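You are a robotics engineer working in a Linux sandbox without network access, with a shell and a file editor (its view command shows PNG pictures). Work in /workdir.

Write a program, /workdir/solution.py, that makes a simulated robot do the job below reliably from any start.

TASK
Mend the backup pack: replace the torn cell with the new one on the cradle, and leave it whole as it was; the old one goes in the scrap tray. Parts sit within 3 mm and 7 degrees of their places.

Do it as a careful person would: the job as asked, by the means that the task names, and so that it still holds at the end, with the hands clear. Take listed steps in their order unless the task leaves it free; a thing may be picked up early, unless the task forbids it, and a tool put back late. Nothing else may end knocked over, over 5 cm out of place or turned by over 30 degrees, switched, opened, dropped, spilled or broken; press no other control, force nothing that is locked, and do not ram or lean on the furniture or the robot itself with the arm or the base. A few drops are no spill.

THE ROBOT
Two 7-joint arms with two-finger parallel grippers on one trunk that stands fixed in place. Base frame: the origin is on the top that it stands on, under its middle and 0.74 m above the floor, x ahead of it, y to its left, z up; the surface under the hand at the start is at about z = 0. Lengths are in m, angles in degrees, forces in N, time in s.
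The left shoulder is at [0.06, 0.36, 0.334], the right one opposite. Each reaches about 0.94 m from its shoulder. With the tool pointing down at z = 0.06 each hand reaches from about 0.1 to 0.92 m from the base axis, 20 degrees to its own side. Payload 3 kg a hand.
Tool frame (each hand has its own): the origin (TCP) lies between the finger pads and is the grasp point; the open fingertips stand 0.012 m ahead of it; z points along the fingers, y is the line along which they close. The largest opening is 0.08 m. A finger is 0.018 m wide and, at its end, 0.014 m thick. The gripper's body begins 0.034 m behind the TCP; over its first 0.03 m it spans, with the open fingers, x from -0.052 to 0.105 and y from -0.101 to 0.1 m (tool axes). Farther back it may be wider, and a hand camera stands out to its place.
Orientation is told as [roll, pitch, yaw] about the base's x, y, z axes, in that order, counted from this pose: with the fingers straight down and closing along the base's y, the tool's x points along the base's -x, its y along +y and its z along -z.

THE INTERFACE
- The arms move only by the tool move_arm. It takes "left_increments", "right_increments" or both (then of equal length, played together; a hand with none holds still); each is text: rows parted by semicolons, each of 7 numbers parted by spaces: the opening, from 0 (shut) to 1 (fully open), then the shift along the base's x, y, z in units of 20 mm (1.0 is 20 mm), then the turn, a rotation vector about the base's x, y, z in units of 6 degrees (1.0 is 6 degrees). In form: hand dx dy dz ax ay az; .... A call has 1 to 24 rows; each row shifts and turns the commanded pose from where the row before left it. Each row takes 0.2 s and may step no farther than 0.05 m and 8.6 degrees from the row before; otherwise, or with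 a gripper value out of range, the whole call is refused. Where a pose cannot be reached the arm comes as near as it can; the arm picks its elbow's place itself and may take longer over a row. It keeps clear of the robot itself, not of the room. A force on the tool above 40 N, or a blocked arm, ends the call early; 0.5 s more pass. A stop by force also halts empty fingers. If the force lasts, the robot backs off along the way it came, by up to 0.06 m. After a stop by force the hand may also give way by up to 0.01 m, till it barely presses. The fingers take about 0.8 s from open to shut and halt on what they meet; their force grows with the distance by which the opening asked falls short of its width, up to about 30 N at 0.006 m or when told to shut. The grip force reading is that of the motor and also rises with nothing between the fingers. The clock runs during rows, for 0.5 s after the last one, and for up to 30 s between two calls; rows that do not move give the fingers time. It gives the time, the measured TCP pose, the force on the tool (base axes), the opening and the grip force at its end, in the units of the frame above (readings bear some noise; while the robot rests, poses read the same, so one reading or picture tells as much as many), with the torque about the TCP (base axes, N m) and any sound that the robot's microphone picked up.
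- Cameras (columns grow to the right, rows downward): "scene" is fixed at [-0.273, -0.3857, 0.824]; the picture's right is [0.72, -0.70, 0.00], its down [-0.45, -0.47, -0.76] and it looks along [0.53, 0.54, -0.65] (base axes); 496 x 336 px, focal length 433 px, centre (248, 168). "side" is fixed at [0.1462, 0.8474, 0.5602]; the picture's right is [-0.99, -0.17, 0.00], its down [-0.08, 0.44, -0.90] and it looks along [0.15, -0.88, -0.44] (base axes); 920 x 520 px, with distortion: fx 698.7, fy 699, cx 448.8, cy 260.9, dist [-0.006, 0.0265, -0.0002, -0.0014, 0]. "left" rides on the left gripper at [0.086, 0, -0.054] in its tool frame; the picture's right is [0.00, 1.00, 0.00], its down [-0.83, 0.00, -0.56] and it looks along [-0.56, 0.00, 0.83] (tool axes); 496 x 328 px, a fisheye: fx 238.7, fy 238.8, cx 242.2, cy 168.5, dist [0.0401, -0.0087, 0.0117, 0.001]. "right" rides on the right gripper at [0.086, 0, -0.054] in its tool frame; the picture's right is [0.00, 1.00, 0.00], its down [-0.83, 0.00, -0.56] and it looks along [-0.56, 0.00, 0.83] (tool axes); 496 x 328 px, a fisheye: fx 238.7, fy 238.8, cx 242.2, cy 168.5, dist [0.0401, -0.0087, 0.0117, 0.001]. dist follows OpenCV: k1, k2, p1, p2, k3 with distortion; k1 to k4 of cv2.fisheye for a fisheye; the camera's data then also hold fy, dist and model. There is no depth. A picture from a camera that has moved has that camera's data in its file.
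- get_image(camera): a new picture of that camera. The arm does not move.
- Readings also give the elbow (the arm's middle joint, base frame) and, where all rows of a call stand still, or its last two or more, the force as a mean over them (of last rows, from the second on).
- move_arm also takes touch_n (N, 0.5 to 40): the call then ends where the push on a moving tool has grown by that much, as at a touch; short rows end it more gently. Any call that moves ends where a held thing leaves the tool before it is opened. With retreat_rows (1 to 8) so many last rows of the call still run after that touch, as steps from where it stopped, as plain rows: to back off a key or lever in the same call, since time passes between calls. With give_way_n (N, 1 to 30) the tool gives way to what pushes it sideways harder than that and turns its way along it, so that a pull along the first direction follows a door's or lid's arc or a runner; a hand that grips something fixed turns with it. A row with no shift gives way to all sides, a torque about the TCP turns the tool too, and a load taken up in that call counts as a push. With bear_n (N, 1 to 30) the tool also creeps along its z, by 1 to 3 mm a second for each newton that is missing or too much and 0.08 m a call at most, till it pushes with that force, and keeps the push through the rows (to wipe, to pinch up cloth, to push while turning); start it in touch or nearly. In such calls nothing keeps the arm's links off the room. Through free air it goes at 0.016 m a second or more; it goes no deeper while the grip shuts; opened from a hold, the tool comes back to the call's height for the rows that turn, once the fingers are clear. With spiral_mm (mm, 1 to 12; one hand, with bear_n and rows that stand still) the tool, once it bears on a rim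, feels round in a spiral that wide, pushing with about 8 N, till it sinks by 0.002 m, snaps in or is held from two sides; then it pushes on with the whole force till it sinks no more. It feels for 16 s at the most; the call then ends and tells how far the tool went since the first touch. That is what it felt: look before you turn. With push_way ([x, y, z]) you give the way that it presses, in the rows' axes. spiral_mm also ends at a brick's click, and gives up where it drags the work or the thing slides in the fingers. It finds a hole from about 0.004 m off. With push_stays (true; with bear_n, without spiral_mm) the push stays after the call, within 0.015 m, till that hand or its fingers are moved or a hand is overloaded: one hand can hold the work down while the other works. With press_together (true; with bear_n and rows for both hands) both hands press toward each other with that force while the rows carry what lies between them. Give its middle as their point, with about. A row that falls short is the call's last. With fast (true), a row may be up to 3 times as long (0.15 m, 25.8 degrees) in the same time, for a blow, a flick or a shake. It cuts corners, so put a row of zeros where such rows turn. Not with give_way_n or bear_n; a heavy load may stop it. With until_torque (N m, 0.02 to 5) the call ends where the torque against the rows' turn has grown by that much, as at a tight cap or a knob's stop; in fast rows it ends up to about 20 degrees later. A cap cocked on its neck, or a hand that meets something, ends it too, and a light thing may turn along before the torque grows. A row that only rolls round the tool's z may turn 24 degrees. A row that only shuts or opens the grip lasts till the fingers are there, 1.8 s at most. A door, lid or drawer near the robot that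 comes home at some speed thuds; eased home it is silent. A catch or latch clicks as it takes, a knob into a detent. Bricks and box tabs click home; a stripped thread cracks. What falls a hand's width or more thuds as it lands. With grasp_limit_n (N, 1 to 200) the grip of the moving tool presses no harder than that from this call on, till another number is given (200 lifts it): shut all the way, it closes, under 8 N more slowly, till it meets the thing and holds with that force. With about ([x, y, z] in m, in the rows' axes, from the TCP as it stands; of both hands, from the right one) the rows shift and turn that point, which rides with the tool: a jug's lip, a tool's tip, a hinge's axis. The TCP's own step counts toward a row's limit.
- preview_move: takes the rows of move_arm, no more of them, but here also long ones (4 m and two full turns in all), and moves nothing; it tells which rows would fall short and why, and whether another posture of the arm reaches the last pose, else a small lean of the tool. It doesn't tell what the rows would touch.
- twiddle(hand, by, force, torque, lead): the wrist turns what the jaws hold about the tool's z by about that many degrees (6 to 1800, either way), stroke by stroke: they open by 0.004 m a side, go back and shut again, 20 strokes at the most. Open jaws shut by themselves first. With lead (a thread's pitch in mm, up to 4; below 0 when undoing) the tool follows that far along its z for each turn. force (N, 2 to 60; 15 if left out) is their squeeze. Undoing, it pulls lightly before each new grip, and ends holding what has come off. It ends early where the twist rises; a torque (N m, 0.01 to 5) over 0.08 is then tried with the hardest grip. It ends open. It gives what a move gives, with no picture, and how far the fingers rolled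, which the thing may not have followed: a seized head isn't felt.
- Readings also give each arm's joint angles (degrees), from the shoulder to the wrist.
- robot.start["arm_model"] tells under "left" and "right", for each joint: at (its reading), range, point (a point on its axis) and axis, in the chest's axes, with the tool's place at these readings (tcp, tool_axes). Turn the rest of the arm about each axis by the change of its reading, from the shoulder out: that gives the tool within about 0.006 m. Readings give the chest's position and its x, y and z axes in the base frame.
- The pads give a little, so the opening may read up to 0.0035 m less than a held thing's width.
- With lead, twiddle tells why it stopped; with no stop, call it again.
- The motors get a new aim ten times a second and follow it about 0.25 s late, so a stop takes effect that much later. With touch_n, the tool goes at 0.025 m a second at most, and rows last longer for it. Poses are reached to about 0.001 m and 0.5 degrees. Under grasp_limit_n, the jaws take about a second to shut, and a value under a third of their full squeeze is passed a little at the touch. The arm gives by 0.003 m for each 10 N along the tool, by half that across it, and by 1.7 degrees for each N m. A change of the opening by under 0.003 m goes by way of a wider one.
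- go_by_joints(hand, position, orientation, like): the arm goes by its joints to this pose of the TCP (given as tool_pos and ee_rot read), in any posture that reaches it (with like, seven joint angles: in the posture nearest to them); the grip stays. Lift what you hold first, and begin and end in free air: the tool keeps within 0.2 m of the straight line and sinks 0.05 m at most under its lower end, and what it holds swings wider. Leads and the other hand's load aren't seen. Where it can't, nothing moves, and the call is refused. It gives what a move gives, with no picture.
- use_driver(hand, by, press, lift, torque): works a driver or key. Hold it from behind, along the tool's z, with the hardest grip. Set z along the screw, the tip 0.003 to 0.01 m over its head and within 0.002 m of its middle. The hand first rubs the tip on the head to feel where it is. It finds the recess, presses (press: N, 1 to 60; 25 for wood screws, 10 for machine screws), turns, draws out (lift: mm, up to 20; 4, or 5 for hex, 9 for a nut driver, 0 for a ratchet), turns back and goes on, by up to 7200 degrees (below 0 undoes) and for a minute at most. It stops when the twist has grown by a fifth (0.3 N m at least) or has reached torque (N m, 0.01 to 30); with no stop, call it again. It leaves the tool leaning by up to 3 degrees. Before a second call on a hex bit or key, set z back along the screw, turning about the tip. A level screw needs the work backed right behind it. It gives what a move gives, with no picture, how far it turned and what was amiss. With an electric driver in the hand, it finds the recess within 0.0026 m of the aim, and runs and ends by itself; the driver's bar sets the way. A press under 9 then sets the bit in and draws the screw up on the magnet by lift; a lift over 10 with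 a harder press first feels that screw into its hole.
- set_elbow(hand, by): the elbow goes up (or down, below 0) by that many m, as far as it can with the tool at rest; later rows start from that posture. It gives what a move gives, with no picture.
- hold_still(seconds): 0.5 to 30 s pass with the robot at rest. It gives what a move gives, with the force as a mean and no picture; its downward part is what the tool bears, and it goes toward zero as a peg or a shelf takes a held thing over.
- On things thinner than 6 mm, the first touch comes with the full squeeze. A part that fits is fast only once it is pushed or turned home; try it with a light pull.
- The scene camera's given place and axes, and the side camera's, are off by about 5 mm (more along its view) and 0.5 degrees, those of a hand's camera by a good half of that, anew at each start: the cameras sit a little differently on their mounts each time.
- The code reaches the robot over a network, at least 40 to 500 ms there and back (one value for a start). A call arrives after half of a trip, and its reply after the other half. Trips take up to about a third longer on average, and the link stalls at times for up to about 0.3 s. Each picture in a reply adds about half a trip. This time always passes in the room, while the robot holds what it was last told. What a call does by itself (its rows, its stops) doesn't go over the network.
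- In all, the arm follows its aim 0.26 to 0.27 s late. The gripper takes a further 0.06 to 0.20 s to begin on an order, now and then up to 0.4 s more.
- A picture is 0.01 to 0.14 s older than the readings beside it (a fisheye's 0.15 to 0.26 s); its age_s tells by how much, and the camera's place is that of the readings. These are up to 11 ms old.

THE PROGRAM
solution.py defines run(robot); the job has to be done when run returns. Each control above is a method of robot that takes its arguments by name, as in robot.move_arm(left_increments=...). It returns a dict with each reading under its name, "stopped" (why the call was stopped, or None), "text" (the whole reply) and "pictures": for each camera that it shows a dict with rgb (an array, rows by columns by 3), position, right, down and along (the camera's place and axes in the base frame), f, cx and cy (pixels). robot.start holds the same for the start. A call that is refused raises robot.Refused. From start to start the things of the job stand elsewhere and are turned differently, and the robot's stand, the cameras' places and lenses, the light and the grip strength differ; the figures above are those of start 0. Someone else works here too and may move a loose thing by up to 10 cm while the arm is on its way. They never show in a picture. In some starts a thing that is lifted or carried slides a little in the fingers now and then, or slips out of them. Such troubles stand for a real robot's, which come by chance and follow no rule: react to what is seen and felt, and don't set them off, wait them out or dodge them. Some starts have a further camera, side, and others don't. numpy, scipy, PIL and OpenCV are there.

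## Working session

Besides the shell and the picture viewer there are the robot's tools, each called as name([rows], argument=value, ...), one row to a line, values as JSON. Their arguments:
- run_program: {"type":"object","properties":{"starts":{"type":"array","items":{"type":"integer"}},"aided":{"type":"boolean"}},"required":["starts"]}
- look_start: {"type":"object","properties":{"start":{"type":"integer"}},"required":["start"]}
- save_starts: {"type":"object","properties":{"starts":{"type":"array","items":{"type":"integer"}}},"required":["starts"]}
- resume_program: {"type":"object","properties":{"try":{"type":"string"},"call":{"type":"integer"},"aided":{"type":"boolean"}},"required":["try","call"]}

Start 0 reads:
clock: 0.0
left_tool_pos: [0.5675, 0.2995, 0.3604]
left_ee_rot: [0.0, 0.0, 0.0]
left_wrist_force: [-0.1, 0.1, -0.8]
left_ft_torque: [-0.01, -0.01, 0.03]
left_gripper_width: 0.0799
left_gripper_force: 0.1
left_joint angles: [4.7, -7.4, 2.0, 122.9, 0.3, 64.6, 6.6]
left_elbow: [0.0994, 0.3538, 0.6575]
right_tool_pos: [0.5447, -0.1516, 0.3006]
right_ee_rot: [0.0, 0.0, 0.0]
right_wrist_force: [-0.6, 0.3, -0.2]
right_ft_torque: [-0.01, 0.01, 0.02]
right_gripper_width: 0.0801
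right_gripper_force: 0.0
right_joint angles: [17.5, -1.5, 5.7, 125.2, 0.2, 56.3, 23.1]
right_elbow: [0.128, -0.3295, 0.6512]
chest position: [-0.0001, -0.0002, 0.334]
chest axes: [[1.0, 0.0004, 0.0], [-0.0004, 1.0, 0.0], [0.0, 0.0, 1.0]]
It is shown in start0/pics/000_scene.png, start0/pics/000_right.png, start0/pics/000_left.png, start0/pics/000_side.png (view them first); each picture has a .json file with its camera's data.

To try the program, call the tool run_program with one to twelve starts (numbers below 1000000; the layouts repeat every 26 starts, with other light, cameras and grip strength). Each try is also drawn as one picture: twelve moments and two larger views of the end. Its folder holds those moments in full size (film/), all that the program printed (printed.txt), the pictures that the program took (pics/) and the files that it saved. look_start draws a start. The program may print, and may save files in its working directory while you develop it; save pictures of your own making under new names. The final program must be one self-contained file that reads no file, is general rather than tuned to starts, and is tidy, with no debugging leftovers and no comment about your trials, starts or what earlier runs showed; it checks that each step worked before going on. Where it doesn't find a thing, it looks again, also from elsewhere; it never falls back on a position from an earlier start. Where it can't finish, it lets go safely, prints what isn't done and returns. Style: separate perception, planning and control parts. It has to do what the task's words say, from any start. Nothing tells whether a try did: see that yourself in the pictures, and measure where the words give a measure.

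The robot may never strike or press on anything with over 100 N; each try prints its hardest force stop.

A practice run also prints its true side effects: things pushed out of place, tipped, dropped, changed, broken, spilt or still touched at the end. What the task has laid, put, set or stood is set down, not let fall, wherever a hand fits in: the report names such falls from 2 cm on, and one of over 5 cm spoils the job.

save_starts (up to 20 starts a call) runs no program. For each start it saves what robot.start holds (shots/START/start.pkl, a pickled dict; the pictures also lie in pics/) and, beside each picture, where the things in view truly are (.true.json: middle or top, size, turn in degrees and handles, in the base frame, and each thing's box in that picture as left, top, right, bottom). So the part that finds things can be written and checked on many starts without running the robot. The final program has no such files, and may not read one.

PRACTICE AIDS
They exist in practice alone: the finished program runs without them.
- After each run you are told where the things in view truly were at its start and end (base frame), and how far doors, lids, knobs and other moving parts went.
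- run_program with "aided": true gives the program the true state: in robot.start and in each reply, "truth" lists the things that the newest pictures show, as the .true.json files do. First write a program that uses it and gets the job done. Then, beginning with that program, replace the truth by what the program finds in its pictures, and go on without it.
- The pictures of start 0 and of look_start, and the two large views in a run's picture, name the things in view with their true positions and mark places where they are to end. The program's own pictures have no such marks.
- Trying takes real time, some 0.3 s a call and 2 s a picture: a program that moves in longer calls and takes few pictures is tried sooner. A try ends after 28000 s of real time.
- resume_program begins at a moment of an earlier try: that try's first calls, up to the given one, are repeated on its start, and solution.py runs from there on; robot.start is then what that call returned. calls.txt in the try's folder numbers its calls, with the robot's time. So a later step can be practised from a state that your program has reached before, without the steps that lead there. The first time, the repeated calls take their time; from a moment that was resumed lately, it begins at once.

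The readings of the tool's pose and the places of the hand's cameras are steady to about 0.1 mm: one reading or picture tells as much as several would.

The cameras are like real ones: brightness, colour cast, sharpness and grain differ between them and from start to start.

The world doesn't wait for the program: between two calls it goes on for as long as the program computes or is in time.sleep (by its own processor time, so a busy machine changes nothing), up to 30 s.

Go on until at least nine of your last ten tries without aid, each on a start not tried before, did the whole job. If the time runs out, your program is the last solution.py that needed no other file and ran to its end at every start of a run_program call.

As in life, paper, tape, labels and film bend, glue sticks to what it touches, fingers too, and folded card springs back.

```bash
cd /workdir; ls -laR . | head -50; cat start0/pics/*.json
```

```text
.:
total 16
drwxr-xr-x  4 agent agent 4096 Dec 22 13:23 .
drwxr-xr-x 22 root  root  4096 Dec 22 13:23 ..
drwxr-xr-x  2 agent agent 4096 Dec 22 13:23 pics
drwxr-xr-x  3 agent agent 4096 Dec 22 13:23 start0

./pics:
total 8
drwxr-xr-x 2 agent agent 4096 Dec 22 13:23 .
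drwxr-xr-x 4 agent agent 4096 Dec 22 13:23 ..

./start0:
total 12
drwxr-xr-x 3 agent agent 4096 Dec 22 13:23 .
drwxr-xr-x 4 agent agent 4096 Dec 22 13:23 ..
drwxr-xr-x 2 agent agent 4096 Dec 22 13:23 pics

./start0/pics:
total 1220
drwxr-xr-x 2 agent agent   4096 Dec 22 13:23 .
drwxr-xr-x 3 agent agent   4096 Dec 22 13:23 ..
-rw-r--r-- 1 agent agent    270 Jan  1  1970 000_left.json
-rw-r--r-- 1 agent agent 200342 Jan  1  1970 000_left.png
-rw-r--r-- 1 agent agent    270 Jan  1  1970 000_right.json
-rw-r--r-- 1 agent agent 194823 Jan  1  1970 000_right.png
-rw-r--r-- 1 agent agent    196 Jan  1  1970 000_scene.json
-rw-r--r-- 1 agent agent 251830 Jan  1  1970 000_scene.png
-rw-r--r-- 1 agent agent    278 Jan  1  1970 000_side.json
-rw-r--r-- 1 agent agent 571979 Jan  1  1970 000_side.png
{"position": [0.4813, 0.2984, 0.4139], "right": [0.0003, 1.0, 0.0009], "down": [0.8275, -0.0007, 0.5615], "along": [0.5615, 0.0005, -0.8275], "f": 238.7, "cx": 242.2, "cy": 168.5, "fy": 238.8, "dist": [0.0401, -0.0087, 0.0117, 0.001], "model": "fisheye", "age_s": 0.164}{"position": [0.4598, -0.1515, 0.355], "right": [0.0004, 1.0, 0.0006], "down": [0.8276, -0.0006, 0.5614], "along": [0.5614, 0.0003, -0.8276], "f": 238.7, "cx": 242.2, "cy": 168.5, "fy": 238.8, "dist": [0.0401, -0.0087, 0.0117, 0.001], "model": "fisheye", "age_s": 0.246}{"position": [-0.273, -0.3857, 0.824], "right": [0.7161, -0.698, 0.0], "down": [-0.4539, -0.4656, -0.7597], "along": [0.5303, 0.544, -0.6503], "f": 432.9, "cx": 248.0, "cy": 168.0, "age_s": 0.103}{"position": [0.1462, 0.8474, 0.5602], "right": [-0.9854, -0.1702, 0.0], "down": [-0.0755, 0.4371, -0.8963], "along": [0.1525, -0.8832, -0.4435], "f": 698.7, "cx": 448.8, "cy": 260.9, "fy": 699.0, "dist": [-0.006, 0.0265, -0.0002, -0.0014, 0], "model": "radial", "age_s":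 0.091}
```

View /workdir/start0/pics/000_scene.png

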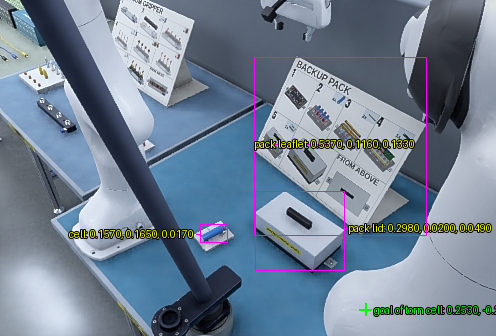

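View /workdir/start0/pics/000_right.png

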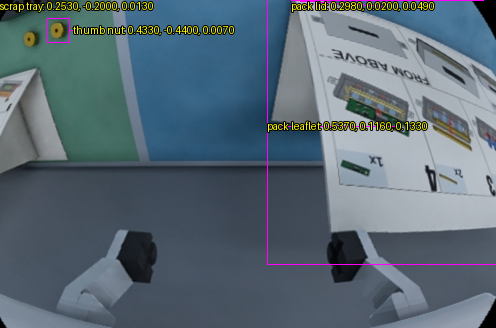

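View /workdir/start0/pics/000_left.png

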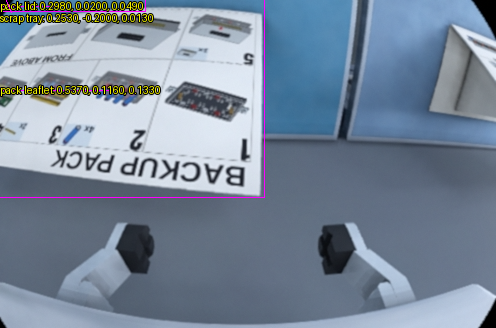

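View /workdir/start0/pics/000_side.png

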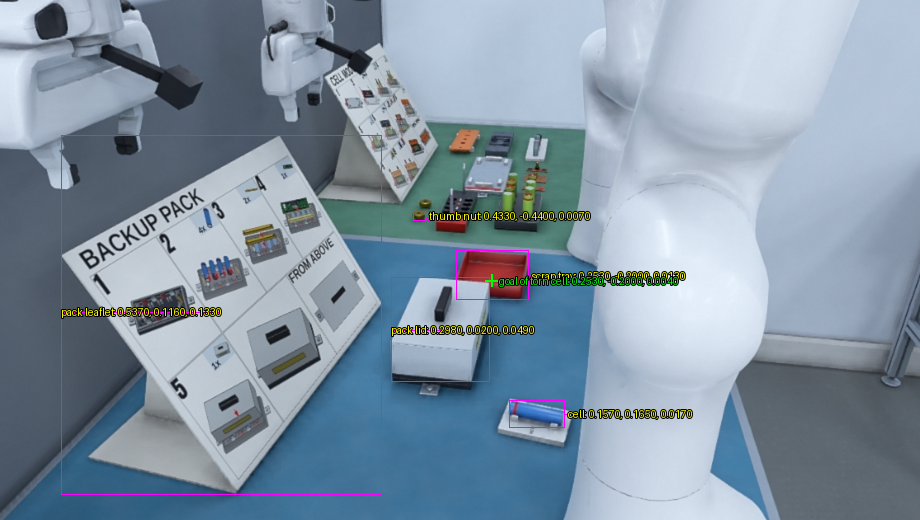

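save_starts(starts=[0,1,2,3,4,5,6,7,8,9,10,11,12,13,14,15,16,17,18,19])

```text
shots/0: start.pkl, pics/000_scene.true.json, pics/000_right.true.json, pics/000_left.true.json, pics/000_side.true.json
shots/1: start.pkl, pics/000_scene.true.json, pics/000_right.true.json, pics/000_left.true.json, pics/000_side.true.json
shots/2: start.pkl, pics/000_scene.true.json, pics/000_right.true.json, pics/000_left.true.json, pics/000_side.true.json
shots/3: start.pkl, pics/000_scene.true.json, pics/000_right.true.json, pics/000_left.true.json, pics/000_side.true.json
shots/4: start.pkl, pics/000_scene.true.json, pics/000_right.true.json, pics/000_left.true.json, pics/000_side.true.json
shots/5: start.pkl, pics/000_scene.true.json, pics/000_right.true.json, pics/000_left.true.json, pics/000_side.true.json
shots/6: start.pkl, pics/000_scene.true.json, pics/000_right.true.json, pics/000_left.true.json, pics/000_side.true.json
shots/7: start.pkl, pics/000_scene.true.json, pics/000_right.true.json, pics/000_left.true.json, pics/000_side.true.json
shots/8: start.pkl, pics/000_scene.true.json, pics/000_right.true.json, pics/000_left.true.json, pics/000_side.true.json
shots/9: start.pkl, pics/000_scene.true.json, pics/000_right.true.json, pics/000_left.true.json, pics/000_side.true.json
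shots/10: start.pkl, pics/000_scene.true.json, pics/000_right.true.json, pics/000_left.true.json, pics/000_side.true.json
shots/11: start.pkl, pics/000_scene.true.json, pics/000_right.true.json, pics/000_left.true.json, pics/000_side.true.json
shots/12: start.pkl, pics/000_scene.true.json, pics/000_right.true.json, pics/000_left.true.json, pics/000_side.true.json
shots/13: start.pkl, pics/000_scene.true.json, pics/000_right.true.json, pics/000_left.true.json, pics/000_side.true.json
shots/14: start.pkl, pics/000_scene.true.json, pics/000_right.true.json, pics/000_left.true.json, pics/000_side.true.json
shots/15: start.pkl, pics/000_scene.true.json, pics/000_right.true.json, pics/000_left.true.json, pics/000_side.true.json
shots/16: start.pkl, pics/000_scene.true.json, pics/000_right.true.json, pics/000_left.true.json, pics/000_side.true.json
shots/17: start.pkl, pics/000_scene.true.json, pics/000_right.true.json, pics/000_left.true.json, pics/000_side.true.json
shots/18: start.pkl, pics/000_scene.true.json, pics/000_right.true.json, pics/000_left.true.json, pics/000_side.true.json
shots/19: start.pkl, pics/000_scene.true.json, pics/000_right.true.json, pics/000_left.true.json, pics/000_side.true.json
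```

```bash
cd /workdir; ls -R shots | head -40; cat shots/0/pics/*.true.json; nproc; free -g; python -c "import cv2,scipy,numpy,sys;print(cv2.__version__,scipy.__version__,numpy.__version__,sys.version)"; pip list 2>/dev/null
```

```text
shots:
0
1
10
11
12
13
14
15
16
17
18
19
2
3
4
5
6
7
8
9

shots/0:
pics
start.pkl

shots/0/pics:
000_left.json
000_left.png
000_left.true.json
000_right.json
000_right.png
000_right.true.json
000_scene.json
000_scene.png
000_scene.true.json
000_side.json
000_side.png
000_side.true.json

{"time_s": 0.0, "things": [{"name": "cell", "centre": [0.157, 0.165, 0.017], "size": [0.018, 0.018, 0.065], "yaw": -99.0, "tilt": 90, "foot_top_z": [0.007, 0.027]}, {"name": "pack lid", "centre": [0.298, 0.02, 0.049], "size": [0.182, 0.106, 0.07], "yaw": -90.0, "tilt": 0, "foot_top_z": [0.014, 0.084], "box": [-20, -110, 145, 11]}, {"name": "scrap", "top": [0.253, -0.2, 0.004], "size": [0.114, 0.104], "yaw": -90.0}, {"name": "pack leaflet", "centre": [0.537, 0.116, 0.133], "size": [0.42, 0.193, 0.265], "yaw": -97.0, "tilt": 0, "foot_top_z": [0.0, 0.265], "box": [-46, -16, 264, 197]}, {"name": "scrap tray", "centre": [0.253, -0.2, 0.013], "size": [0.12, 0.11, 0.025], "yaw": -90.0, "tilt": 0, "foot_top_z": [0.0, 0.025], "box": [-11, -71, 34, -14]}, {"name": "thumb nut", "centre": [0.433, -0.44, 0.007], "size": [0.025, 0.025, 0.013], "yaw": -90.0, "tilt": 0, "foot_top_z": [0.0, 0.013]}]}{"time_s": 0.0, "things": [{"name": "cell", "centre": [0.157, 0.165, 0.017], "size": [0.018, 0.018, 0.065], "yaw": -99.0, "tilt": 90, "foot_top_z": [0.007, 0.027]}, {"name": "pack lid", "centre": [0.298, 0.02, 0.049], "size": [0.182, 0.106, 0.07], "yaw": -90.0, "tilt": 0, "foot_top_z": [0.014, 0.084], "box": [291, -117, 483, 0]}, {"name": "scrap", "top": [0.253, -0.2, 0.004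], "size": [0.114, 0.104], "yaw": -90.0}, {"name": "pack leaflet", "centre": [0.537, 0.116, 0.133], "size": [0.42, 0.193, 0.265], "yaw": -97.0, "tilt": 0, "foot_top_z": [0.0, 0.265], "box": [267, -8, 527, 264]}, {"name": "scrap tray", "centre": [0.253, -0.2, 0.013], "size": [0.12, 0.11, 0.025], "yaw": -90.0, "tilt": 0, "foot_top_z": [0.0, 0.025], "box": [140, -120, 253, -73]}, {"name": "thumb nut", "centre": [0.433, -0.44, 0.007], "size": [0.025, 0.025, 0.013], "yaw": -90.0, "tilt": 0, "foot_top_z": [0.0, 0.013], "box": [47, 18, 69, 42]}]}{"time_s": 0.0, "things": [{"name": "cell", "centre": [0.157, 0.165, 0.017], "size": [0.018, 0.018, 0.065], "yaw": -99.0, "tilt": 90, "foot_top_z": [0.007, 0.027], "box": [200, 224, 227, 242]}, {"name": "pack lid", "centre": [0.298, 0.02, 0.049], "size": [0.182, 0.106, 0.07], "yaw": -90.0, "tilt": 0, "foot_top_z": [0.014, 0.084], "box": [255, 191, 344, 270]}, {"name": "scrap", "top": [0.253, -0.2, 0.004], "size": [0.114, 0.104], "yaw": -90.0}, {"name": "pack leaflet", "centre": [0.537, 0.116, 0.133], "size": [0.42, 0.193, 0.265], "yaw": -97.0, "tilt": 0, "foot_top_z": [0.0, 0.265], "box": [254, 57, 426, 235]}, {"name": "scrap tray", "centre": [0.253, -0.2, 0.013], "size": [0.12, 0.11, 0.025], "yaw": -90.0, "tilt": 0, "foot_top_z": [0.0, 0.025]}, {"name": "thumb nut", "centre": [0.433, -0.44, 0.007], "size": [0.025, 0.025, 0.013], "yaw": -90.0, "tilt": 0, "foot_top_z": [0.0, 0.013]}]}{"time_s": 0.0, "things": [{"name": "cell", "centre": [0.157, 0.165, 0.017], "size": [0.018, 0.018, 0.065], "yaw": -99.0, "tilt": 90, "foot_top_z": [0.007, 0.027], "box": [509, 400, 564, 427]}, {"name": "pack lid", "centre": [0.298, 0.02, 0.049], "size": [0.182, 0.106, 0.07], "yaw": -90.0, "tilt": 0, "foot_top_z": [0.014, 0.084], "box": [391, 277, 489, 381]},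 {"name": "scrap", "top": [0.253, -0.2, 0.004], "size": [0.114, 0.104], "yaw": -90.0}, {"name": "pack leaflet", "centre": [0.537, 0.116, 0.133], "size": [0.42, 0.193, 0.265], "yaw": -97.0, "tilt": 0, "foot_top_z": [0.0, 0.265], "box": [61, 135, 381, 494]}, {"name": "scrap tray", "centre": [0.253, -0.2, 0.013], "size": [0.12, 0.11, 0.025], "yaw": -90.0, "tilt": 0, "foot_top_z": [0.0, 0.025], "box": [456, 250, 528, 299]}, {"name": "thumb nut", "centre": [0.433, -0.44, 0.007], "size": [0.025, 0.025, 0.013], "yaw": -90.0, "tilt": 0, "foot_top_z": [0.0, 0.013], "box": [413, 211, 425, 220]}]}2
               total        used        free      shared  buff/cache   available
Mem:               3           0           3           0           0           3
Swap:              0           0           0
4.12.0 1.16.1 2.3.5 3.13.15 (main, Aug  5 2026, 12:25:43) [GCC 15.3.0]
```

save_starts(starts=[20,21,22,23,24,25,26,27])

```text
shots/20: start.pkl, pics/000_scene.true.json, pics/000_right.true.json, pics/000_left.true.json, pics/000_side.true.json
shots/21: start.pkl, pics/000_scene.true.json, pics/000_right.true.json, pics/000_left.true.json, pics/000_side.true.json
shots/22: start.pkl, pics/000_scene.true.json, pics/000_right.true.json, pics/000_left.true.json, pics/000_side.true.json
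shots/23: start.pkl, pics/000_scene.true.json, pics/000_right.true.json, pics/000_left.true.json, pics/000_side.true.json
shots/24: start.pkl, pics/000_scene.true.json, pics/000_right.true.json, pics/000_left.true.json, pics/000_side.true.json
shots/25: start.pkl, pics/000_scene.true.json, pics/000_right.true.json, pics/000_left.true.json, pics/000_side.true.json
shots/26: start.pkl, pics/000_scene.true.json, pics/000_right.true.json, pics/000_left.true.json, pics/000_side.true.json
shots/27: start.pkl, pics/000_scene.true.json, pics/000_right.true.json, pics/000_left.true.json, pics/000_side.true.json
```

```bash
cd /workdir; cat > lst.py <<'E'
import json,pickle,glob
for s in range(28):
    d=pickle.load(open(f'shots/{s}/start.pkl','rb'))
    t=json.load(open(f'shots/{s}/pics/000_scene.true.json'))
    print(s,d['left_tool_pos'],d['right_tool_pos'],list(d['pictures']), d['pictures']['scene']['position'],d['pictures'].get('side',{}).get('position'), d['chest position'])
    for th in t['things']:
        if th['name']!='scrap': print('    ',th['name'],th.get('centre'),th['size'],th['yaw'])
d=pickle.load(open(f'shots/0/start.pkl','rb'))
for k,v in d.items():
    if k!='pictures': print(k,repr(v))
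print({k:(v if k!='rgb' else v.shape) for k,v in d['pictures']['left'].items()})
E
python lst.py
```

```text
0 [0.5675, 0.2995, 0.3604] [0.5447, -0.1516, 0.3006] ['scene', 'right', 'left', 'side'] [-0.273  -0.3857  0.824 ] [0.1462 0.8474 0.5602] [-0.0001, -0.0002, 0.334]
     cell [0.157, 0.165, 0.017] [0.018, 0.018, 0.065] -99.0
     pack lid [0.298, 0.02, 0.049] [0.182, 0.106, 0.07] -90.0
     pack leaflet [0.537, 0.116, 0.133] [0.42, 0.193, 0.265] -97.0
     scrap tray [0.253, -0.2, 0.013] [0.12, 0.11, 0.025] -90.0
     thumb nut [0.433, -0.44, 0.007] [0.025, 0.025, 0.013] -90.0
1 [0.6153, 0.1851, 0.3523] [0.6071, -0.302, 0.3473] ['scene', 'right', 'left', 'side'] [ 0.5073 -0.6208  0.8006] [-0.0922 -0.8398  0.9984] [-0.0, -0.0, 0.3338]
     cell [0.287, 0.207, 0.017] [0.018, 0.018, 0.065] -106.0
     pack lid [0.348, -0.03, 0.049] [0.182, 0.106, 0.07] -90.0
     pack leaflet [0.54, -0.053, 0.133] [0.42, 0.193, 0.265] -90.0
     thumb nut [0.483, -0.49, 0.007] [0.025, 0.025, 0.013] -90.0
     thumb nut [0.483, -0.555, 0.007] [0.025, 0.025, 0.013] -90.0
2 [0.6253, 0.2435, 0.2662] [0.5452, -0.171, 0.3256] ['scene', 'right', 'left', 'side'] [0.443  0.7528 0.6576] [-0.4318 -0.4762  0.5245] [-0.0001, -0.0001, 0.334]
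     cell [0.113, 0.163, 0.017] [0.018, 0.018, 0.065] -117.0
     pack lid [0.298, 0.02, 0.049] [0.182, 0.106, 0.07] -90.0
     pack leaflet [0.513, 0.119, 0.133] [0.42, 0.193, 0.265] -98.0
     thumb nut [0.433, -0.44, 0.007] [0.025, 0.025, 0.013] -90.0
     scrap tray [0.253, -0.2, 0.013] [0.12, 0.11, 0.025] -90.0
3 [0.641, 0.2672, 0.3455] [0.584, -0.337, 0.3552] ['scene', 'right', 'left', 'side'] [-0.0994  0.0014  0.8865] [ 0.2684 -0.9009  0.4732] [-0.0002, 0.0001, 0.3341]
     cell [0.334, 0.197, 0.017] [0.018, 0.018, 0.065] -71.0
     pack lid [0.298, -0.03, 0.049] [0.182, 0.106, 0.07] -90.0
     pack leaflet [0.49, -0.12, 0.133] [0.42, 0.193, 0.265] -90.0
     thumb nut [0.433, -0.49, 0.007] [0.025, 0.025, 0.013] -90.0
     thumb nut [0.433, -0.555, 0.007] [0.025, 0.025, 0.013] -90.0
4 [0.5297, 0.1566, 0.2818] [0.523, -0.2328, 0.366] ['scene', 'right', 'left', 'side'] [ 0.4175 -0.6175  0.7871] [-0.0202 -0.004   0.9914] [0.0, 0.0001, 0.3339]
     cell [0.166, 0.173, 0.017] [0.018, 0.018, 0.065] -87.0
     pack lid [0.298, -0.03, 0.049] [0.182, 0.106, 0.07] -90.0
     pack leaflet [0.542, -0.021, 0.133] [0.42, 0.193, 0.265] -90.0
5 [0.6067, 0.2782, 0.3145] [0.5853, -0.1981, 0.2669] ['scene', 'right', 'left', 'side'] [-0.4185 -0.3937  0.6309] [0.0226 0.2188 1.0409] [0.0001, 0.0001, 0.334]
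     cell [0.138, 0.226, 0.017] [0.018, 0.018, 0.065] -58.0
     pack lid [0.298, 0.02, 0.049] [0.182, 0.106, 0.07] -90.0
     pack leaflet [0.523, -0.044, 0.133] [0.42, 0.193, 0.265] -106.0
     thumb nut [0.433, -0.44, 0.007] [0.025, 0.025, 0.013] -90.0
     scrap tray [0.253, -0.2, 0.013] [0.12, 0.11, 0.025] -90.0
     thumb nut [0.433, -0.505, 0.007] [0.025, 0.025, 0.013] -90.0
     lower holder [0.358, -0.475, 0.043] [0.18, 0.058, 0.086] -90.0
6 [0.4758, 0.223, 0.3095] [0.5828, -0.2441, 0.3508] ['scene', 'right', 'left', 'side'] [0.2967 0.614  0.8342] [-0.207  -0.2144  1.3542] [0.0, 0.0001, 0.3341]
     cell [0.105, 0.186, 0.017] [0.018, 0.018, 0.065] -69.0
     pack lid [0.298, 0.02, 0.049] [0.182, 0.106, 0.07] -90.0
     pack leaflet [0.509, -0.033, 0.133] [0.42, 0.193, 0.265] -89.0
     thumb nut [0.433, -0.44, 0.007] [0.025, 0.025, 0.013] -90.0
7 [0.471, 0.3166, 0.335] [0.6078, -0.1105, 0.3524] ['scene', 'right', 'left', 'side'] [ 0.5716 -0.5973  0.6599] [0.1163 0.8604 0.4504] [-0.0, 0.0001, 0.3342]
     cell [0.17, 0.187, 0.017] [0.018, 0.018, 0.065] -67.0
     pack lid [0.348, 0.07, 0.049] [0.182, 0.106, 0.07] -90.0
     pack leaflet [0.568, 0.107, 0.133] [0.42, 0.193, 0.265] -99.0
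8 [0.6241, 0.2862, 0.2654] [0.6343, -0.1773, 0.3583] ['scene', 'right', 'left', 'side'] [0.1195 0.7161 0.6995] [-0.0112 -0.1266  1.0092] [0.0, -0.0, 0.3341]
     cell [0.197, 0.249, 0.017] [0.018, 0.018, 0.065] -106.0
     pack lid [0.348, 0.02, 0.049] [0.182, 0.106, 0.07] -90.0
     pack leaflet [0.521, -0.007, 0.133] [0.42, 0.193, 0.265] -89.0
9 [0.5168, 0.4294, 0.274] [0.5652, -0.0828, 0.2885] ['scene', 'right', 'left', 'side'] [-0.292  -0.3075  0.7436] [ 0.2643 -0.7502  0.3431] [-0.0002, -0.0, 0.334]
     cell [0.164, 0.233, 0.017] [0.018, 0.018, 0.065] -67.0
     pack lid [0.298, 0.07, 0.049] [0.182, 0.106, 0.07] -90.0
     pack leaflet [0.538, -0.051, 0.133] [0.42, 0.193, 0.265] -102.0
     scrap tray [0.253, -0.15, 0.013] [0.12, 0.11, 0.025] -90.0
     suction cup [0.238, 0.633, 0.018] [0.016, 0.016, 0.02] -90.0
     thumb nut [0.433, -0.39, 0.007] [0.025, 0.025, 0.013] -90.0
10 [0.59, 0.1881, 0.3233] [0.6153, -0.2967, 0.3663] ['scene', 'right', 'left', 'side'] [ 0.3224 -0.6312  0.8226] [ 0.0578 -0.0392  1.016 ] [0.0001, -0.0001, 0.334]
     cell [0.311, 0.22, 0.017] [0.018, 0.018, 0.065] -110.0
     pack lid [0.348, -0.03, 0.049] [0.182, 0.106, 0.07] -90.0
     pack leaflet [0.547, -0.04, 0.133] [0.42, 0.193, 0.265] -92.0
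     cradle [0.311, 0.221, 0.008] [0.06, 0.08, 0.016] -110.0
     thumb nut [0.483, -0.49, 0.007] [0.025, 0.025, 0.013] -90.0
11 [0.5034, 0.2445, 0.2698] [0.4658, -0.1351, 0.3291] ['scene', 'right', 'left', 'side'] [-0.2992 -0.3733  0.761 ] [ 0.2197 -0.8277  0.3274] [0.0001, -0.0, 0.3339]
     cell [0.135, 0.129, 0.017] [0.018, 0.018, 0.065] -88.0
     pack lid [0.248, 0.02, 0.049] [0.182, 0.106, 0.07] -90.0
     pack leaflet [0.468, 0.106, 0.133] [0.42, 0.193, 0.265] -99.0
     scrap tray [0.203, -0.2, 0.013] [0.12, 0.11, 0.025] -90.0
12 [0.5468, 0.2015, 0.261] [0.5904, -0.3212, 0.346] ['scene', 'right', 'left', 'side'] [0.1486 0.5908 0.7368] [ 0.0457 -0.8244  0.437 ] [-0.0, 0.0, 0.334]
     cell [0.32, 0.207, 0.017] [0.018, 0.018, 0.065] -80.0
     pack lid [0.348, -0.03, 0.049] [0.182, 0.106, 0.07] -90.0
     cradle [0.32, 0.208, 0.008] [0.06, 0.08, 0.016] -80.0
     pack leaflet [0.623, -0.092, 0.133] [0.42, 0.193, 0.265] -92.0
     thumb nut [0.483, -0.49, 0.007] [0.025, 0.025, 0.013] -90.0
     thumb nut [0.483, -0.555, 0.007] [0.025, 0.025, 0.013] -90.0
     lower holder [0.408, -0.525, 0.043] [0.18, 0.058, 0.086] -90.0
13 [0.5209, 0.115, 0.3394] [0.5705, -0.3308, 0.3456] ['scene', 'right', 'left', 'side'] [0.2842 0.5419 0.8428] [ 0.0857 -0.1025  1.0548] [-0.0001, -0.0, 0.334]
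     cell [0.216, 0.172, 0.017] [0.018, 0.018, 0.065] -82.0
     pack lid [0.348, -0.03, 0.049] [0.182, 0.106, 0.07] -90.0
     pack leaflet [0.615, 0.073, 0.133] [0.42, 0.193, 0.265] -91.0
     thumb nut [0.483, -0.49, 0.007] [0.025, 0.025, 0.013] -90.0
     thumb nut [0.483, -0.555, 0.007] [0.025, 0.025, 0.013] -90.0
     lower holder [0.408, -0.525, 0.043] [0.18, 0.058, 0.086] -90.0
     module cell [0.303, -0.488, 0.037] [0.018, 0.018, 0.065] 51.0
     scrap tray [0.303, -0.25, 0.013] [0.12, 0.11, 0.025] -90.0
14 [0.5872, 0.3473, 0.2599] [0.6423, -0.235, 0.3109] ['scene', 'right', 'left', 'side'] [0.4529 0.6839 0.7997] [ 0.0857 -0.7697  0.4622] [0.0, 0.0, 0.3339]
     cell [0.279, 0.281, 0.017] [0.018, 0.018, 0.065] -106.0
     pack lid [0.298, 0.02, 0.049] [0.182, 0.106, 0.07] -90.0
     pack leaflet [0.512, -0.047, 0.133] [0.42, 0.193, 0.265] -77.0
     cradle [0.28, 0.282, 0.008] [0.06, 0.08, 0.016] -106.0
     thumb nut [0.433, -0.44, 0.007] [0.025, 0.025, 0.013] -90.0
15 [0.5287, 0.1757, 0.2952] [0.5219, -0.2247, 0.3179] ['scene', 'right', 'left', 'side'] [ 0.0046 -0.6543  0.5761] [-0.7026  1.0825  0.5589] [-0.0001, 0.0003, 0.3342]
     cell [0.376, 0.222, 0.017] [0.018, 0.018, 0.065] -63.0
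     pack lid [0.348, -0.03, 0.049] [0.182, 0.106, 0.07] -90.0
     pack leaflet [0.536, -0.141, 0.133] [0.42, 0.193, 0.265] -89.0
     cradle [0.376, 0.223, 0.008] [0.06, 0.08, 0.016] -63.0
     scrap tray [0.303, -0.25, 0.013] [0.12, 0.11, 0.025] -90.0
     thumb nut [0.483, -0.49, 0.007] [0.025, 0.025, 0.013] -90.0
     module cell [0.303, -0.488, 0.037] [0.018, 0.018, 0.065] 51.0
     lower holder [0.408, -0.525, 0.043] [0.18, 0.058, 0.086] -90.0
16 [0.4694, 0.2532, 0.3177] [0.5399, -0.1479, 0.2973] ['scene', 'right', 'left', 'side'] [0.1078 0.6803 0.6403] [-0.0713  0.0826  0.9554] [0.0, 0.0002, 0.3339]
     cell [0.173, 0.21, 0.017] [0.018, 0.018, 0.065] -78.0
     pack lid [0.348, 0.02, 0.049] [0.182, 0.106, 0.07] -90.0
     pack leaflet [0.536, -0.056, 0.133] [0.42, 0.193, 0.265] -90.0
     scrap tray [0.303, -0.2, 0.013] [0.12, 0.11, 0.025] -90.0
     thumb nut [0.483, -0.44, 0.007] [0.025, 0.025, 0.013] -90.0
     cradle [0.172, 0.21, 0.008] [0.06, 0.08, 0.016] -78.0
17 [0.5538, 0.0829, 0.3256] [0.4693, -0.305, 0.2866] ['scene', 'right', 'left', 'side'] [0.4771 0.6283 0.6271] [-0.1217 -0.1133  0.9764] [0.0001, -0.0001, 0.334]
     cell [0.095, 0.12, 0.017] [0.018, 0.018, 0.065] -112.0
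     pack lid [0.248, -0.03, 0.049] [0.182, 0.106, 0.07] -90.0
     pack leaflet [0.438, 0.058, 0.133] [0.42, 0.193, 0.265] -94.0
     thumb nut [0.383, -0.49, 0.007] [0.025, 0.025, 0.013] -90.0
     thumb nut [0.383, -0.555, 0.007] [0.025, 0.025, 0.013] -90.0
     lower holder [0.308, -0.525, 0.043] [0.18, 0.058, 0.086] -90.0
     scrap tray [0.203, -0.25, 0.013] [0.12, 0.11, 0.025] -90.0
     module cell [0.203, -0.488, 0.037] [0.018, 0.018, 0.065] 51.0
     module cell [0.203, -0.526, 0.037] [0.018, 0.018, 0.065] -43.0
     module cell [0.163, -0.488, 0.037] [0.018, 0.018, 0.065] -90.0
     module cell [0.203, -0.564, 0.037] [0.018, 0.018, 0.065] 145.0
18 [0.5902, 0.2477, 0.3561] [0.5996, -0.29, 0.2861] ['scene', 'right', 'left', 'side'] [-1.0086 -0.7924  0.9973] [-0.4906 -0.4675  0.539 ] [0.0, 0.0001, 0.3339]
     cell [0.105, 0.126, 0.017] [0.018, 0.018, 0.065] -115.0
     pack lid [0.298, 0.02, 0.049] [0.182, 0.106, 0.07] -90.0
     pack leaflet [0.531, 0.134, 0.133] [0.42, 0.193, 0.265] -102.0
     thumb nut [0.433, -0.44, 0.007] [0.025, 0.025, 0.013] -90.0
     thumb nut [0.433, -0.505, 0.007] [0.025, 0.025, 0.013] -90.0
     lower holder [0.358, -0.475, 0.043] [0.18, 0.058, 0.086] -90.0
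19 [0.549, 0.1092, 0.2656] [0.4371, -0.2101, 0.2706] ['scene', 'right', 'left', 'side'] [ 0.2563 -0.7953  0.656 ] [-0.3135  0.5956  0.3978] [-0.0, 0.0001, 0.334]
     cell [0.108, 0.146, 0.017] [0.018, 0.018, 0.065] -54.0
     pack lid [0.248, -0.03, 0.049] [0.182, 0.106, 0.07] -90.0
     pack leaflet [0.446, -0.157, 0.133] [0.42, 0.193, 0.265] -94.0
     scrap tray [0.203, -0.25, 0.013] [0.12, 0.11, 0.025] -90.0
     thumb nut [0.383, -0.49, 0.007] [0.025, 0.025, 0.013] -90.0
     lower holder [0.308, -0.525, 0.043] [0.18, 0.058, 0.086] -90.0
     module cell [0.203, -0.488, 0.037] [0.018, 0.018, 0.065] 51.0
     thumb nut [0.383, -0.555, 0.007] [0.025, 0.025, 0.013] -90.0
20 [0.5406, 0.3541, 0.3367] [0.5563, -0.0615, 0.3115] ['scene', 'right', 'left', 'side'] [0.2173 0.7377 0.7444] [ 0.083  -0.7621  0.3234] [0.0001, 0.0, 0.3341]
     cell [0.223, 0.236, 0.017] [0.018, 0.018, 0.065] -88.0
     pack lid [0.298, 0.07, 0.049] [0.182, 0.106, 0.07] -90.0
     pack leaflet [0.504, 0.166, 0.133] [0.42, 0.193, 0.265] -84.0
     scrap tray [0.253, -0.15, 0.013] [0.12, 0.11, 0.025] -90.0
21 [0.505, 0.1434, 0.3048] [0.4991, -0.3282, 0.3669] ['scene', 'right', 'left', 'side'] [-0.2692  0.3917  0.7297] [-0.8623  0.9869  0.7448] [-0.0, -0.0001, 0.3341]
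     cell [0.149, 0.069, 0.017] [0.018, 0.018, 0.065] -62.0
     pack lid [0.348, -0.03, 0.049] [0.182, 0.106, 0.07] -90.0
     pack leaflet [0.554, -0.128, 0.133] [0.42, 0.193, 0.265] -91.0
     thumb nut [0.483, -0.49, 0.007] [0.025, 0.025, 0.013] -90.0
     module cell [0.303, -0.488, 0.037] [0.018, 0.018, 0.065] 51.0
     lower holder [0.408, -0.525, 0.043] [0.18, 0.058, 0.086] -90.0
     scrap tray [0.303, -0.25, 0.013] [0.12, 0.11, 0.025] -90.0
     thumb nut [0.483, -0.555, 0.007] [0.025, 0.025, 0.013] -90.0
     module cell [0.303, -0.526, 0.037] [0.018, 0.018, 0.065] -43.0
     module cell [0.263, -0.488, 0.037] [0.018, 0.018, 0.065] -90.0
22 [0.453, 0.3288, 0.3117] [0.645, -0.1023, 0.3089] ['scene', 'right', 'left', 'side'] [0.1728 0.7947 0.6245] [-0.2062 -0.6097  0.3778] [-0.0, 0.0001, 0.334]
     cell [0.207, 0.262, 0.017] [0.018, 0.018, 0.065] -54.0
     pack lid [0.348, 0.07, 0.049] [0.182, 0.106, 0.07] -90.0
     pack leaflet [0.567, 0.156, 0.133] [0.42, 0.193, 0.265] -96.0
     cradle [0.207, 0.263, 0.008] [0.06, 0.08, 0.016] -54.0
     thumb nut [0.483, -0.39, 0.007] [0.025, 0.025, 0.013] -90.0
23 [0.5185, 0.1624, 0.278] [0.4359, -0.3044, 0.3675] ['scene', 'right', 'left', 'side'] [ 0.2516 -0.5815  0.8357] [-0.3176  0.5197  0.3074] [-0.0, -0.0, 0.334]
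     cell [0.211, 0.077, 0.017] [0.018, 0.018, 0.065] -104.0
     pack lid [0.348, -0.03, 0.049] [0.182, 0.106, 0.07] -90.0
     pack leaflet [0.552, -0.127, 0.133] [0.42, 0.193, 0.265] -89.0
     scrap tray [0.303, -0.25, 0.013] [0.12, 0.11, 0.025] -90.0
     module cell [0.303, -0.488, 0.037] [0.018, 0.018, 0.065] 51.0
     thumb nut [0.483, -0.49, 0.007] [0.025, 0.025, 0.013] -90.0
     module cell [0.263, -0.488, 0.037] [0.018, 0.018, 0.065] -90.0
     module cell [0.303, -0.526, 0.037] [0.018, 0.018, 0.065] -43.0
     cradle [0.211, 0.078, 0.008] [0.06, 0.08, 0.016] -104.0
     lower holder [0.408, -0.525, 0.043] [0.18, 0.058, 0.086] -90.0
     module cell [0.263, -0.526, 0.037] [0.018, 0.018, 0.065] 4.0
     thumb nut [0.483, -0.555, 0.007] [0.025, 0.025, 0.013] -90.0
     module cell [0.303, -0.564, 0.037] [0.018, 0.018, 0.065] 145.0
24 [0.4794, 0.3817, 0.3072] [0.6481, -0.1884, 0.2704] ['scene', 'right', 'left', 'side'] [0.066  0.9406 1.0613] [-0.275  -0.548   0.4211] [0.0001, 0.0, 0.334]
     cell [0.207, 0.173, 0.017] [0.018, 0.018, 0.065] -96.0
     pack lid [0.348, 0.07, 0.049] [0.182, 0.106, 0.07] -90.0
     pack leaflet [0.576, 0.049, 0.133] [0.42, 0.193, 0.265] -106.0
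     thumb nut [0.483, -0.39, 0.007] [0.025, 0.025, 0.013] -90.0
     thumb nut [0.483, -0.455, 0.007] [0.025, 0.025, 0.013] -90.0
     lower holder [0.408, -0.425, 0.043] [0.18, 0.058, 0.086] -90.0
     suction cup [0.288, 0.633, 0.018] [0.016, 0.016, 0.02] -90.0
     scrap tray [0.303, -0.15, 0.013] [0.12, 0.11, 0.025] -90.0
25 [0.502, 0.4467, 0.3279] [0.5155, 0.04, 0.2785] ['scene', 'right', 'left', 'side'] [0.1005 0.7128 0.8133] [-0.2499 -0.5153  0.3897] [-0.0001, 0.0, 0.3339]
     cell [0.266, 0.364, 0.017] [0.018, 0.018, 0.065] -59.0
     pack lid [0.298, 0.12, 0.049] [0.182, 0.106, 0.07] -90.0
     pack leaflet [0.51, 0.245, 0.133] [0.42, 0.193, 0.265] -86.0
     scrap tray [0.253, -0.1, 0.013] [0.12, 0.11, 0.025] -90.0
     cradle [0.265, 0.365, 0.008] [0.06, 0.08, 0.016] -59.0
26 [0.5319, 0.2293, 0.2739] [0.5099, -0.1698, 0.324] ['scene', 'right', 'left', 'side'] [-0.5795 -0.6297  0.7939] [ 0.458  -0.7614  0.4207] [-0.0002, 0.0001, 0.3339]
     cell [0.157, 0.165, 0.017] [0.018, 0.018, 0.065] -99.0
     pack lid [0.298, 0.02, 0.049] [0.182, 0.106, 0.07] -90.0
     pack leaflet [0.537, 0.116, 0.133] [0.42, 0.193, 0.265] -97.0
     scrap tray [0.253, -0.2, 0.013] [0.12, 0.11, 0.025] -90.0
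     thumb nut [0.433, -0.44, 0.007] [0.025, 0.025, 0.013] -90.0
27 [0.6577, 0.2191, 0.35] [0.5103, -0.3062, 0.3045] ['scene', 'right', 'left', 'side'] [0.395  0.5847 0.8102] [0.0513 0.7727 0.3545] [-0.0001, -0.0001, 0.334]
     cell [0.287, 0.207, 0.017] [0.018, 0.018, 0.065] -106.0
     pack lid [0.348, -0.03, 0.049] [0.182, 0.106, 0.07] -90.0
     pack leaflet [0.54, -0.053, 0.133] [0.42, 0.193, 0.265] -90.0
     thumb nut [0.483, -0.49, 0.007] [0.025, 0.025, 0.013] -90.0
     scrap tray [0.303, -0.25, 0.013] [0.12, 0.11, 0.025] -90.0
     lower holder [0.408, -0.525, 0.043] [0.18, 0.058, 0.086] -90.0
     module cell [0.303, -0.488, 0.037] [0.018, 0.018, 0.065] 51.0
     thumb nut [0.483, -0.555, 0.007] [0.025, 0.025, 0.013] -90.0
     module cell [0.303, -0.526, 0.037] [0.018, 0.018, 0.065] -43.0
     module cell [0.263, -0.488, 0.037] [0.018, 0.018, 0.065] -90.0
     module cell [0.303, -0.564, 0.037] [0.018, 0.018, 0.065] 145.0
     module cell [0.263, -0.526, 0.037] [0.018, 0.018, 0.065] 4.0
     cell caddy [0.283, -0.545, 0.01] [0.16, 0.084, 0.02] -90.0
     module cell [0.263, -0.564, 0.037] [0.018, 0.018, 0.065] -168.0
     module cell [0.303, -0.602, 0.037] [0.018, 0.018, 0.065] -121.0
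stopped None
text 'clock: 0.0\nleft_tool_pos: [0.5675, 0.2995, 0.3604]\nleft_ee_rot: [0.0, 0.0, 0.0]\nleft_wrist_force: [-0.1, 0.1, -0.8]\nleft_ft_torque: [-0.01, -0.01, 0.03]\nleft_gripper_width: 0.0799\nleft_gripper_force: 0.1\nleft_joint angles: [4.7, -7.4, 2.0, 122.9, 0.3, 64.6, 6.6]\nleft_elbow: [0.0994, 0.3538, 0.6575]\nright_tool_pos: [0.5447, -0.1516, 0.3006]\nright_ee_rot: [0.0, 0.0, 0.0]\nright_wrist_force: [-0.6, 0.3, -0.2]\nright_ft_torque: [-0.01, 0.01, 0.02]\nright_gripper_width: 0.0801\nright_gripper_force: 0.0\nright_joint angles: [17.5, -1.5, 5.7, 125.2, 0.2, 56.3, 23.1]\nright_elbow: [0.128, -0.3295, 0.6512]\nchest position: [-0.0001, -0.0002, 0.334]\nchest axes: [[1.0, 0.0004, 0.0], [-0.0004, 1.0, 0.0], [0.0, 0.0, 1.0]]'
clock 0.0
left_tool_pos [0.5675, 0.2995, 0.3604]
left_ee_rot [0.0, 0.0, 0.0]
left_wrist_force [-0.1, 0.1, -0.8]
left_ft_torque [-0.01, -0.01, 0.03]
left_gripper_width 0.0799
left_gripper_force 0.1
left_joint angles [4.7, -7.4, 2.0, 122.9, 0.3, 64.6, 6.6]
left_elbow [0.0994, 0.3538, 0.6575]
right_tool_pos [0.5447, -0.1516, 0.3006]
right_ee_rot [0.0, 0.0, 0.0]
right_wrist_force [-0.6, 0.3, -0.2]
right_ft_torque [-0.01, 0.01, 0.02]
right_gripper_width 0.0801
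right_gripper_force 0.0
right_joint angles [17.5, -1.5, 5.7, 125.2, 0.2, 56.3, 23.1]
right_elbow [0.128, -0.3295, 0.6512]
chest position [-0.0001, -0.0002, 0.334]
chest axes [[1.0, 0.0004, 0.0], [-0.0004, 1.0, 0.0], [0.0, 0.0, 1.0]]
arm_model {'left': {'at': [4.75, -7.42, 1.99, 122.85, 0.28, 64.56, 6.62], 'range': [[-164.0, 164.0], [-99.0, 99.0], [-164.0, 164.0], [6.0, 174.0], [-164.0, 164.0], [-33.0, 179.0], [-209.0, 119.0]], 'point': [[0.06, 0.36, 0.0], [0.06, 0.36, 0.0], [0.0193, 0.3634, 0.3134], [0.1006, 0.3538, 0.324], [0.4802, 0.3094, 0.2336], [0.4802, 0.3094, 0.2336], [0.5676, 0.2993, 0.1266]], 'axis': [[0.0, 0.0, -1.0], [0.0828, 0.9966, 0.0], [0.1287, -0.0107, -0.9916], [0.1171, 0.9931, 0.0045], [-0.8971, 0.1038, 0.4295], [0.115, 0.9934, 0.0001], [-0.0001, -0.0001, 1.0]], 'slides': [False, False, False, False, False, False, False], 'tcp': [0.5676, 0.2993, 0.0266], 'tool_axes': [[-1.0, -0.0003, -0.0001], [-0.0003, 1.0, 0.0001], [0.0001, 0.0001, -1.0]]}, 'right': {'at': [17.47, -1.48, 5.73, 125.21, 0.17, 56.27, 23.08], 'range': [[-164.0, 164.0], [-99.0, 99.0], [-164.0, 164.0], [6.0, 174.0], [-164.0, 164.0], [-33.0, 179.0], [-209.0, 119.0]], 'point': [[0.06, -0.36, 0.0], [0.06, -0.36, 0.0], [0.0522, -0.3625, 0.3159], [0.128, -0.33, 0.3181], [0.4638, -0.1865, 0.1734], [0.4638, -0.1865, 0.1734], [0.5447, -0.1519, 0.0664]], 'axis': [[0.0, 0.0, 1.0], [-0.3003, 0.9539, 0.0], [-0.0247, -0.0078, 0.9997], [-0.3939, 0.9191, -0.0026], [0.7649, 0.3263, -0.5553], [-0.3924, 0.9198, 0.0], [-0.0001, -0.0001, -1.0]], 'slides': [False, False, False, False, False, False, False], 'tcp': [0.5447, -0.1519, -0.0336], 'tool_axes': [[-1.0, -0.0004, 0.0001], [-0.0004, 1.0, -0.0001], [-0.0001, -0.0001, -1.0]]}}
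{'position': array([0.4813, 0.2984, 0.4139]), 'right': array([3.e-04, 1.e+00, 9.e-04]), 'down': array([ 8.275e-01, -7.000e-04,  5.615e-01]), 'along': array([ 5.615e-01,  5.000e-04, -8.275e-01]), 'f': 238.7, 'cx': 242.2, 'cy': 168.5, 'fy': 238.8, 'dist': array([ 0.0401, -0.0087,  0.0117,  0.001 ]), 'model': 'fisheye', 'age_s': 0.164, 'rgb': (328, 496, 3)}
```

```bash
cd /workdir; mkdir -p v; cat > mont.py <<'E'
import pickle,cv2,numpy as np,sys
def mont(ims,cols,w,h):
    ims=[cv2.resize(i,(w,h),interpolation=cv2.INTER_AREA) for i in ims]
    while len(ims)%cols: ims.append(np.zeros((h,w,3),np.uint8))
    return np.vstack([np.hstack(ims[i:i+cols]) for i in range(0,len(ims),cols)])
if __name__=='__main__':
  for cam in('scene','side'):
    ims=[]
    for s in range(1,13):
        d=pickle.load(open(f'shots/{s}/start.pkl','rb'))
        im=d['pictures'][cam]['rgb'][:,:,::-1].copy(); print(im.shape)
        cv2.putText(im,str(s),(5,25),0,1,(0,0,255),2); ims.append(im)
    cv2.imwrite(f'v/m_{cam}.png',mont(ims,3,600,380))
E
python mont.py
```

```text
(336, 496, 3)
(336, 496, 3)
(336, 496, 3)
(336, 496, 3)
(336, 496, 3)
(336, 496, 3)
(336, 496, 3)
(336, 496, 3)
(336, 496, 3)
(336, 496, 3)
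(336, 496, 3)
(336, 496, 3)
(520, 920, 3)
(520, 920, 3)
(520, 920, 3)
(520, 920, 3)
(520, 920, 3)
(520, 920, 3)
(520, 920, 3)
(520, 920, 3)
(520, 920, 3)
(520, 920, 3)
(520, 920, 3)
(520, 920, 3)
```

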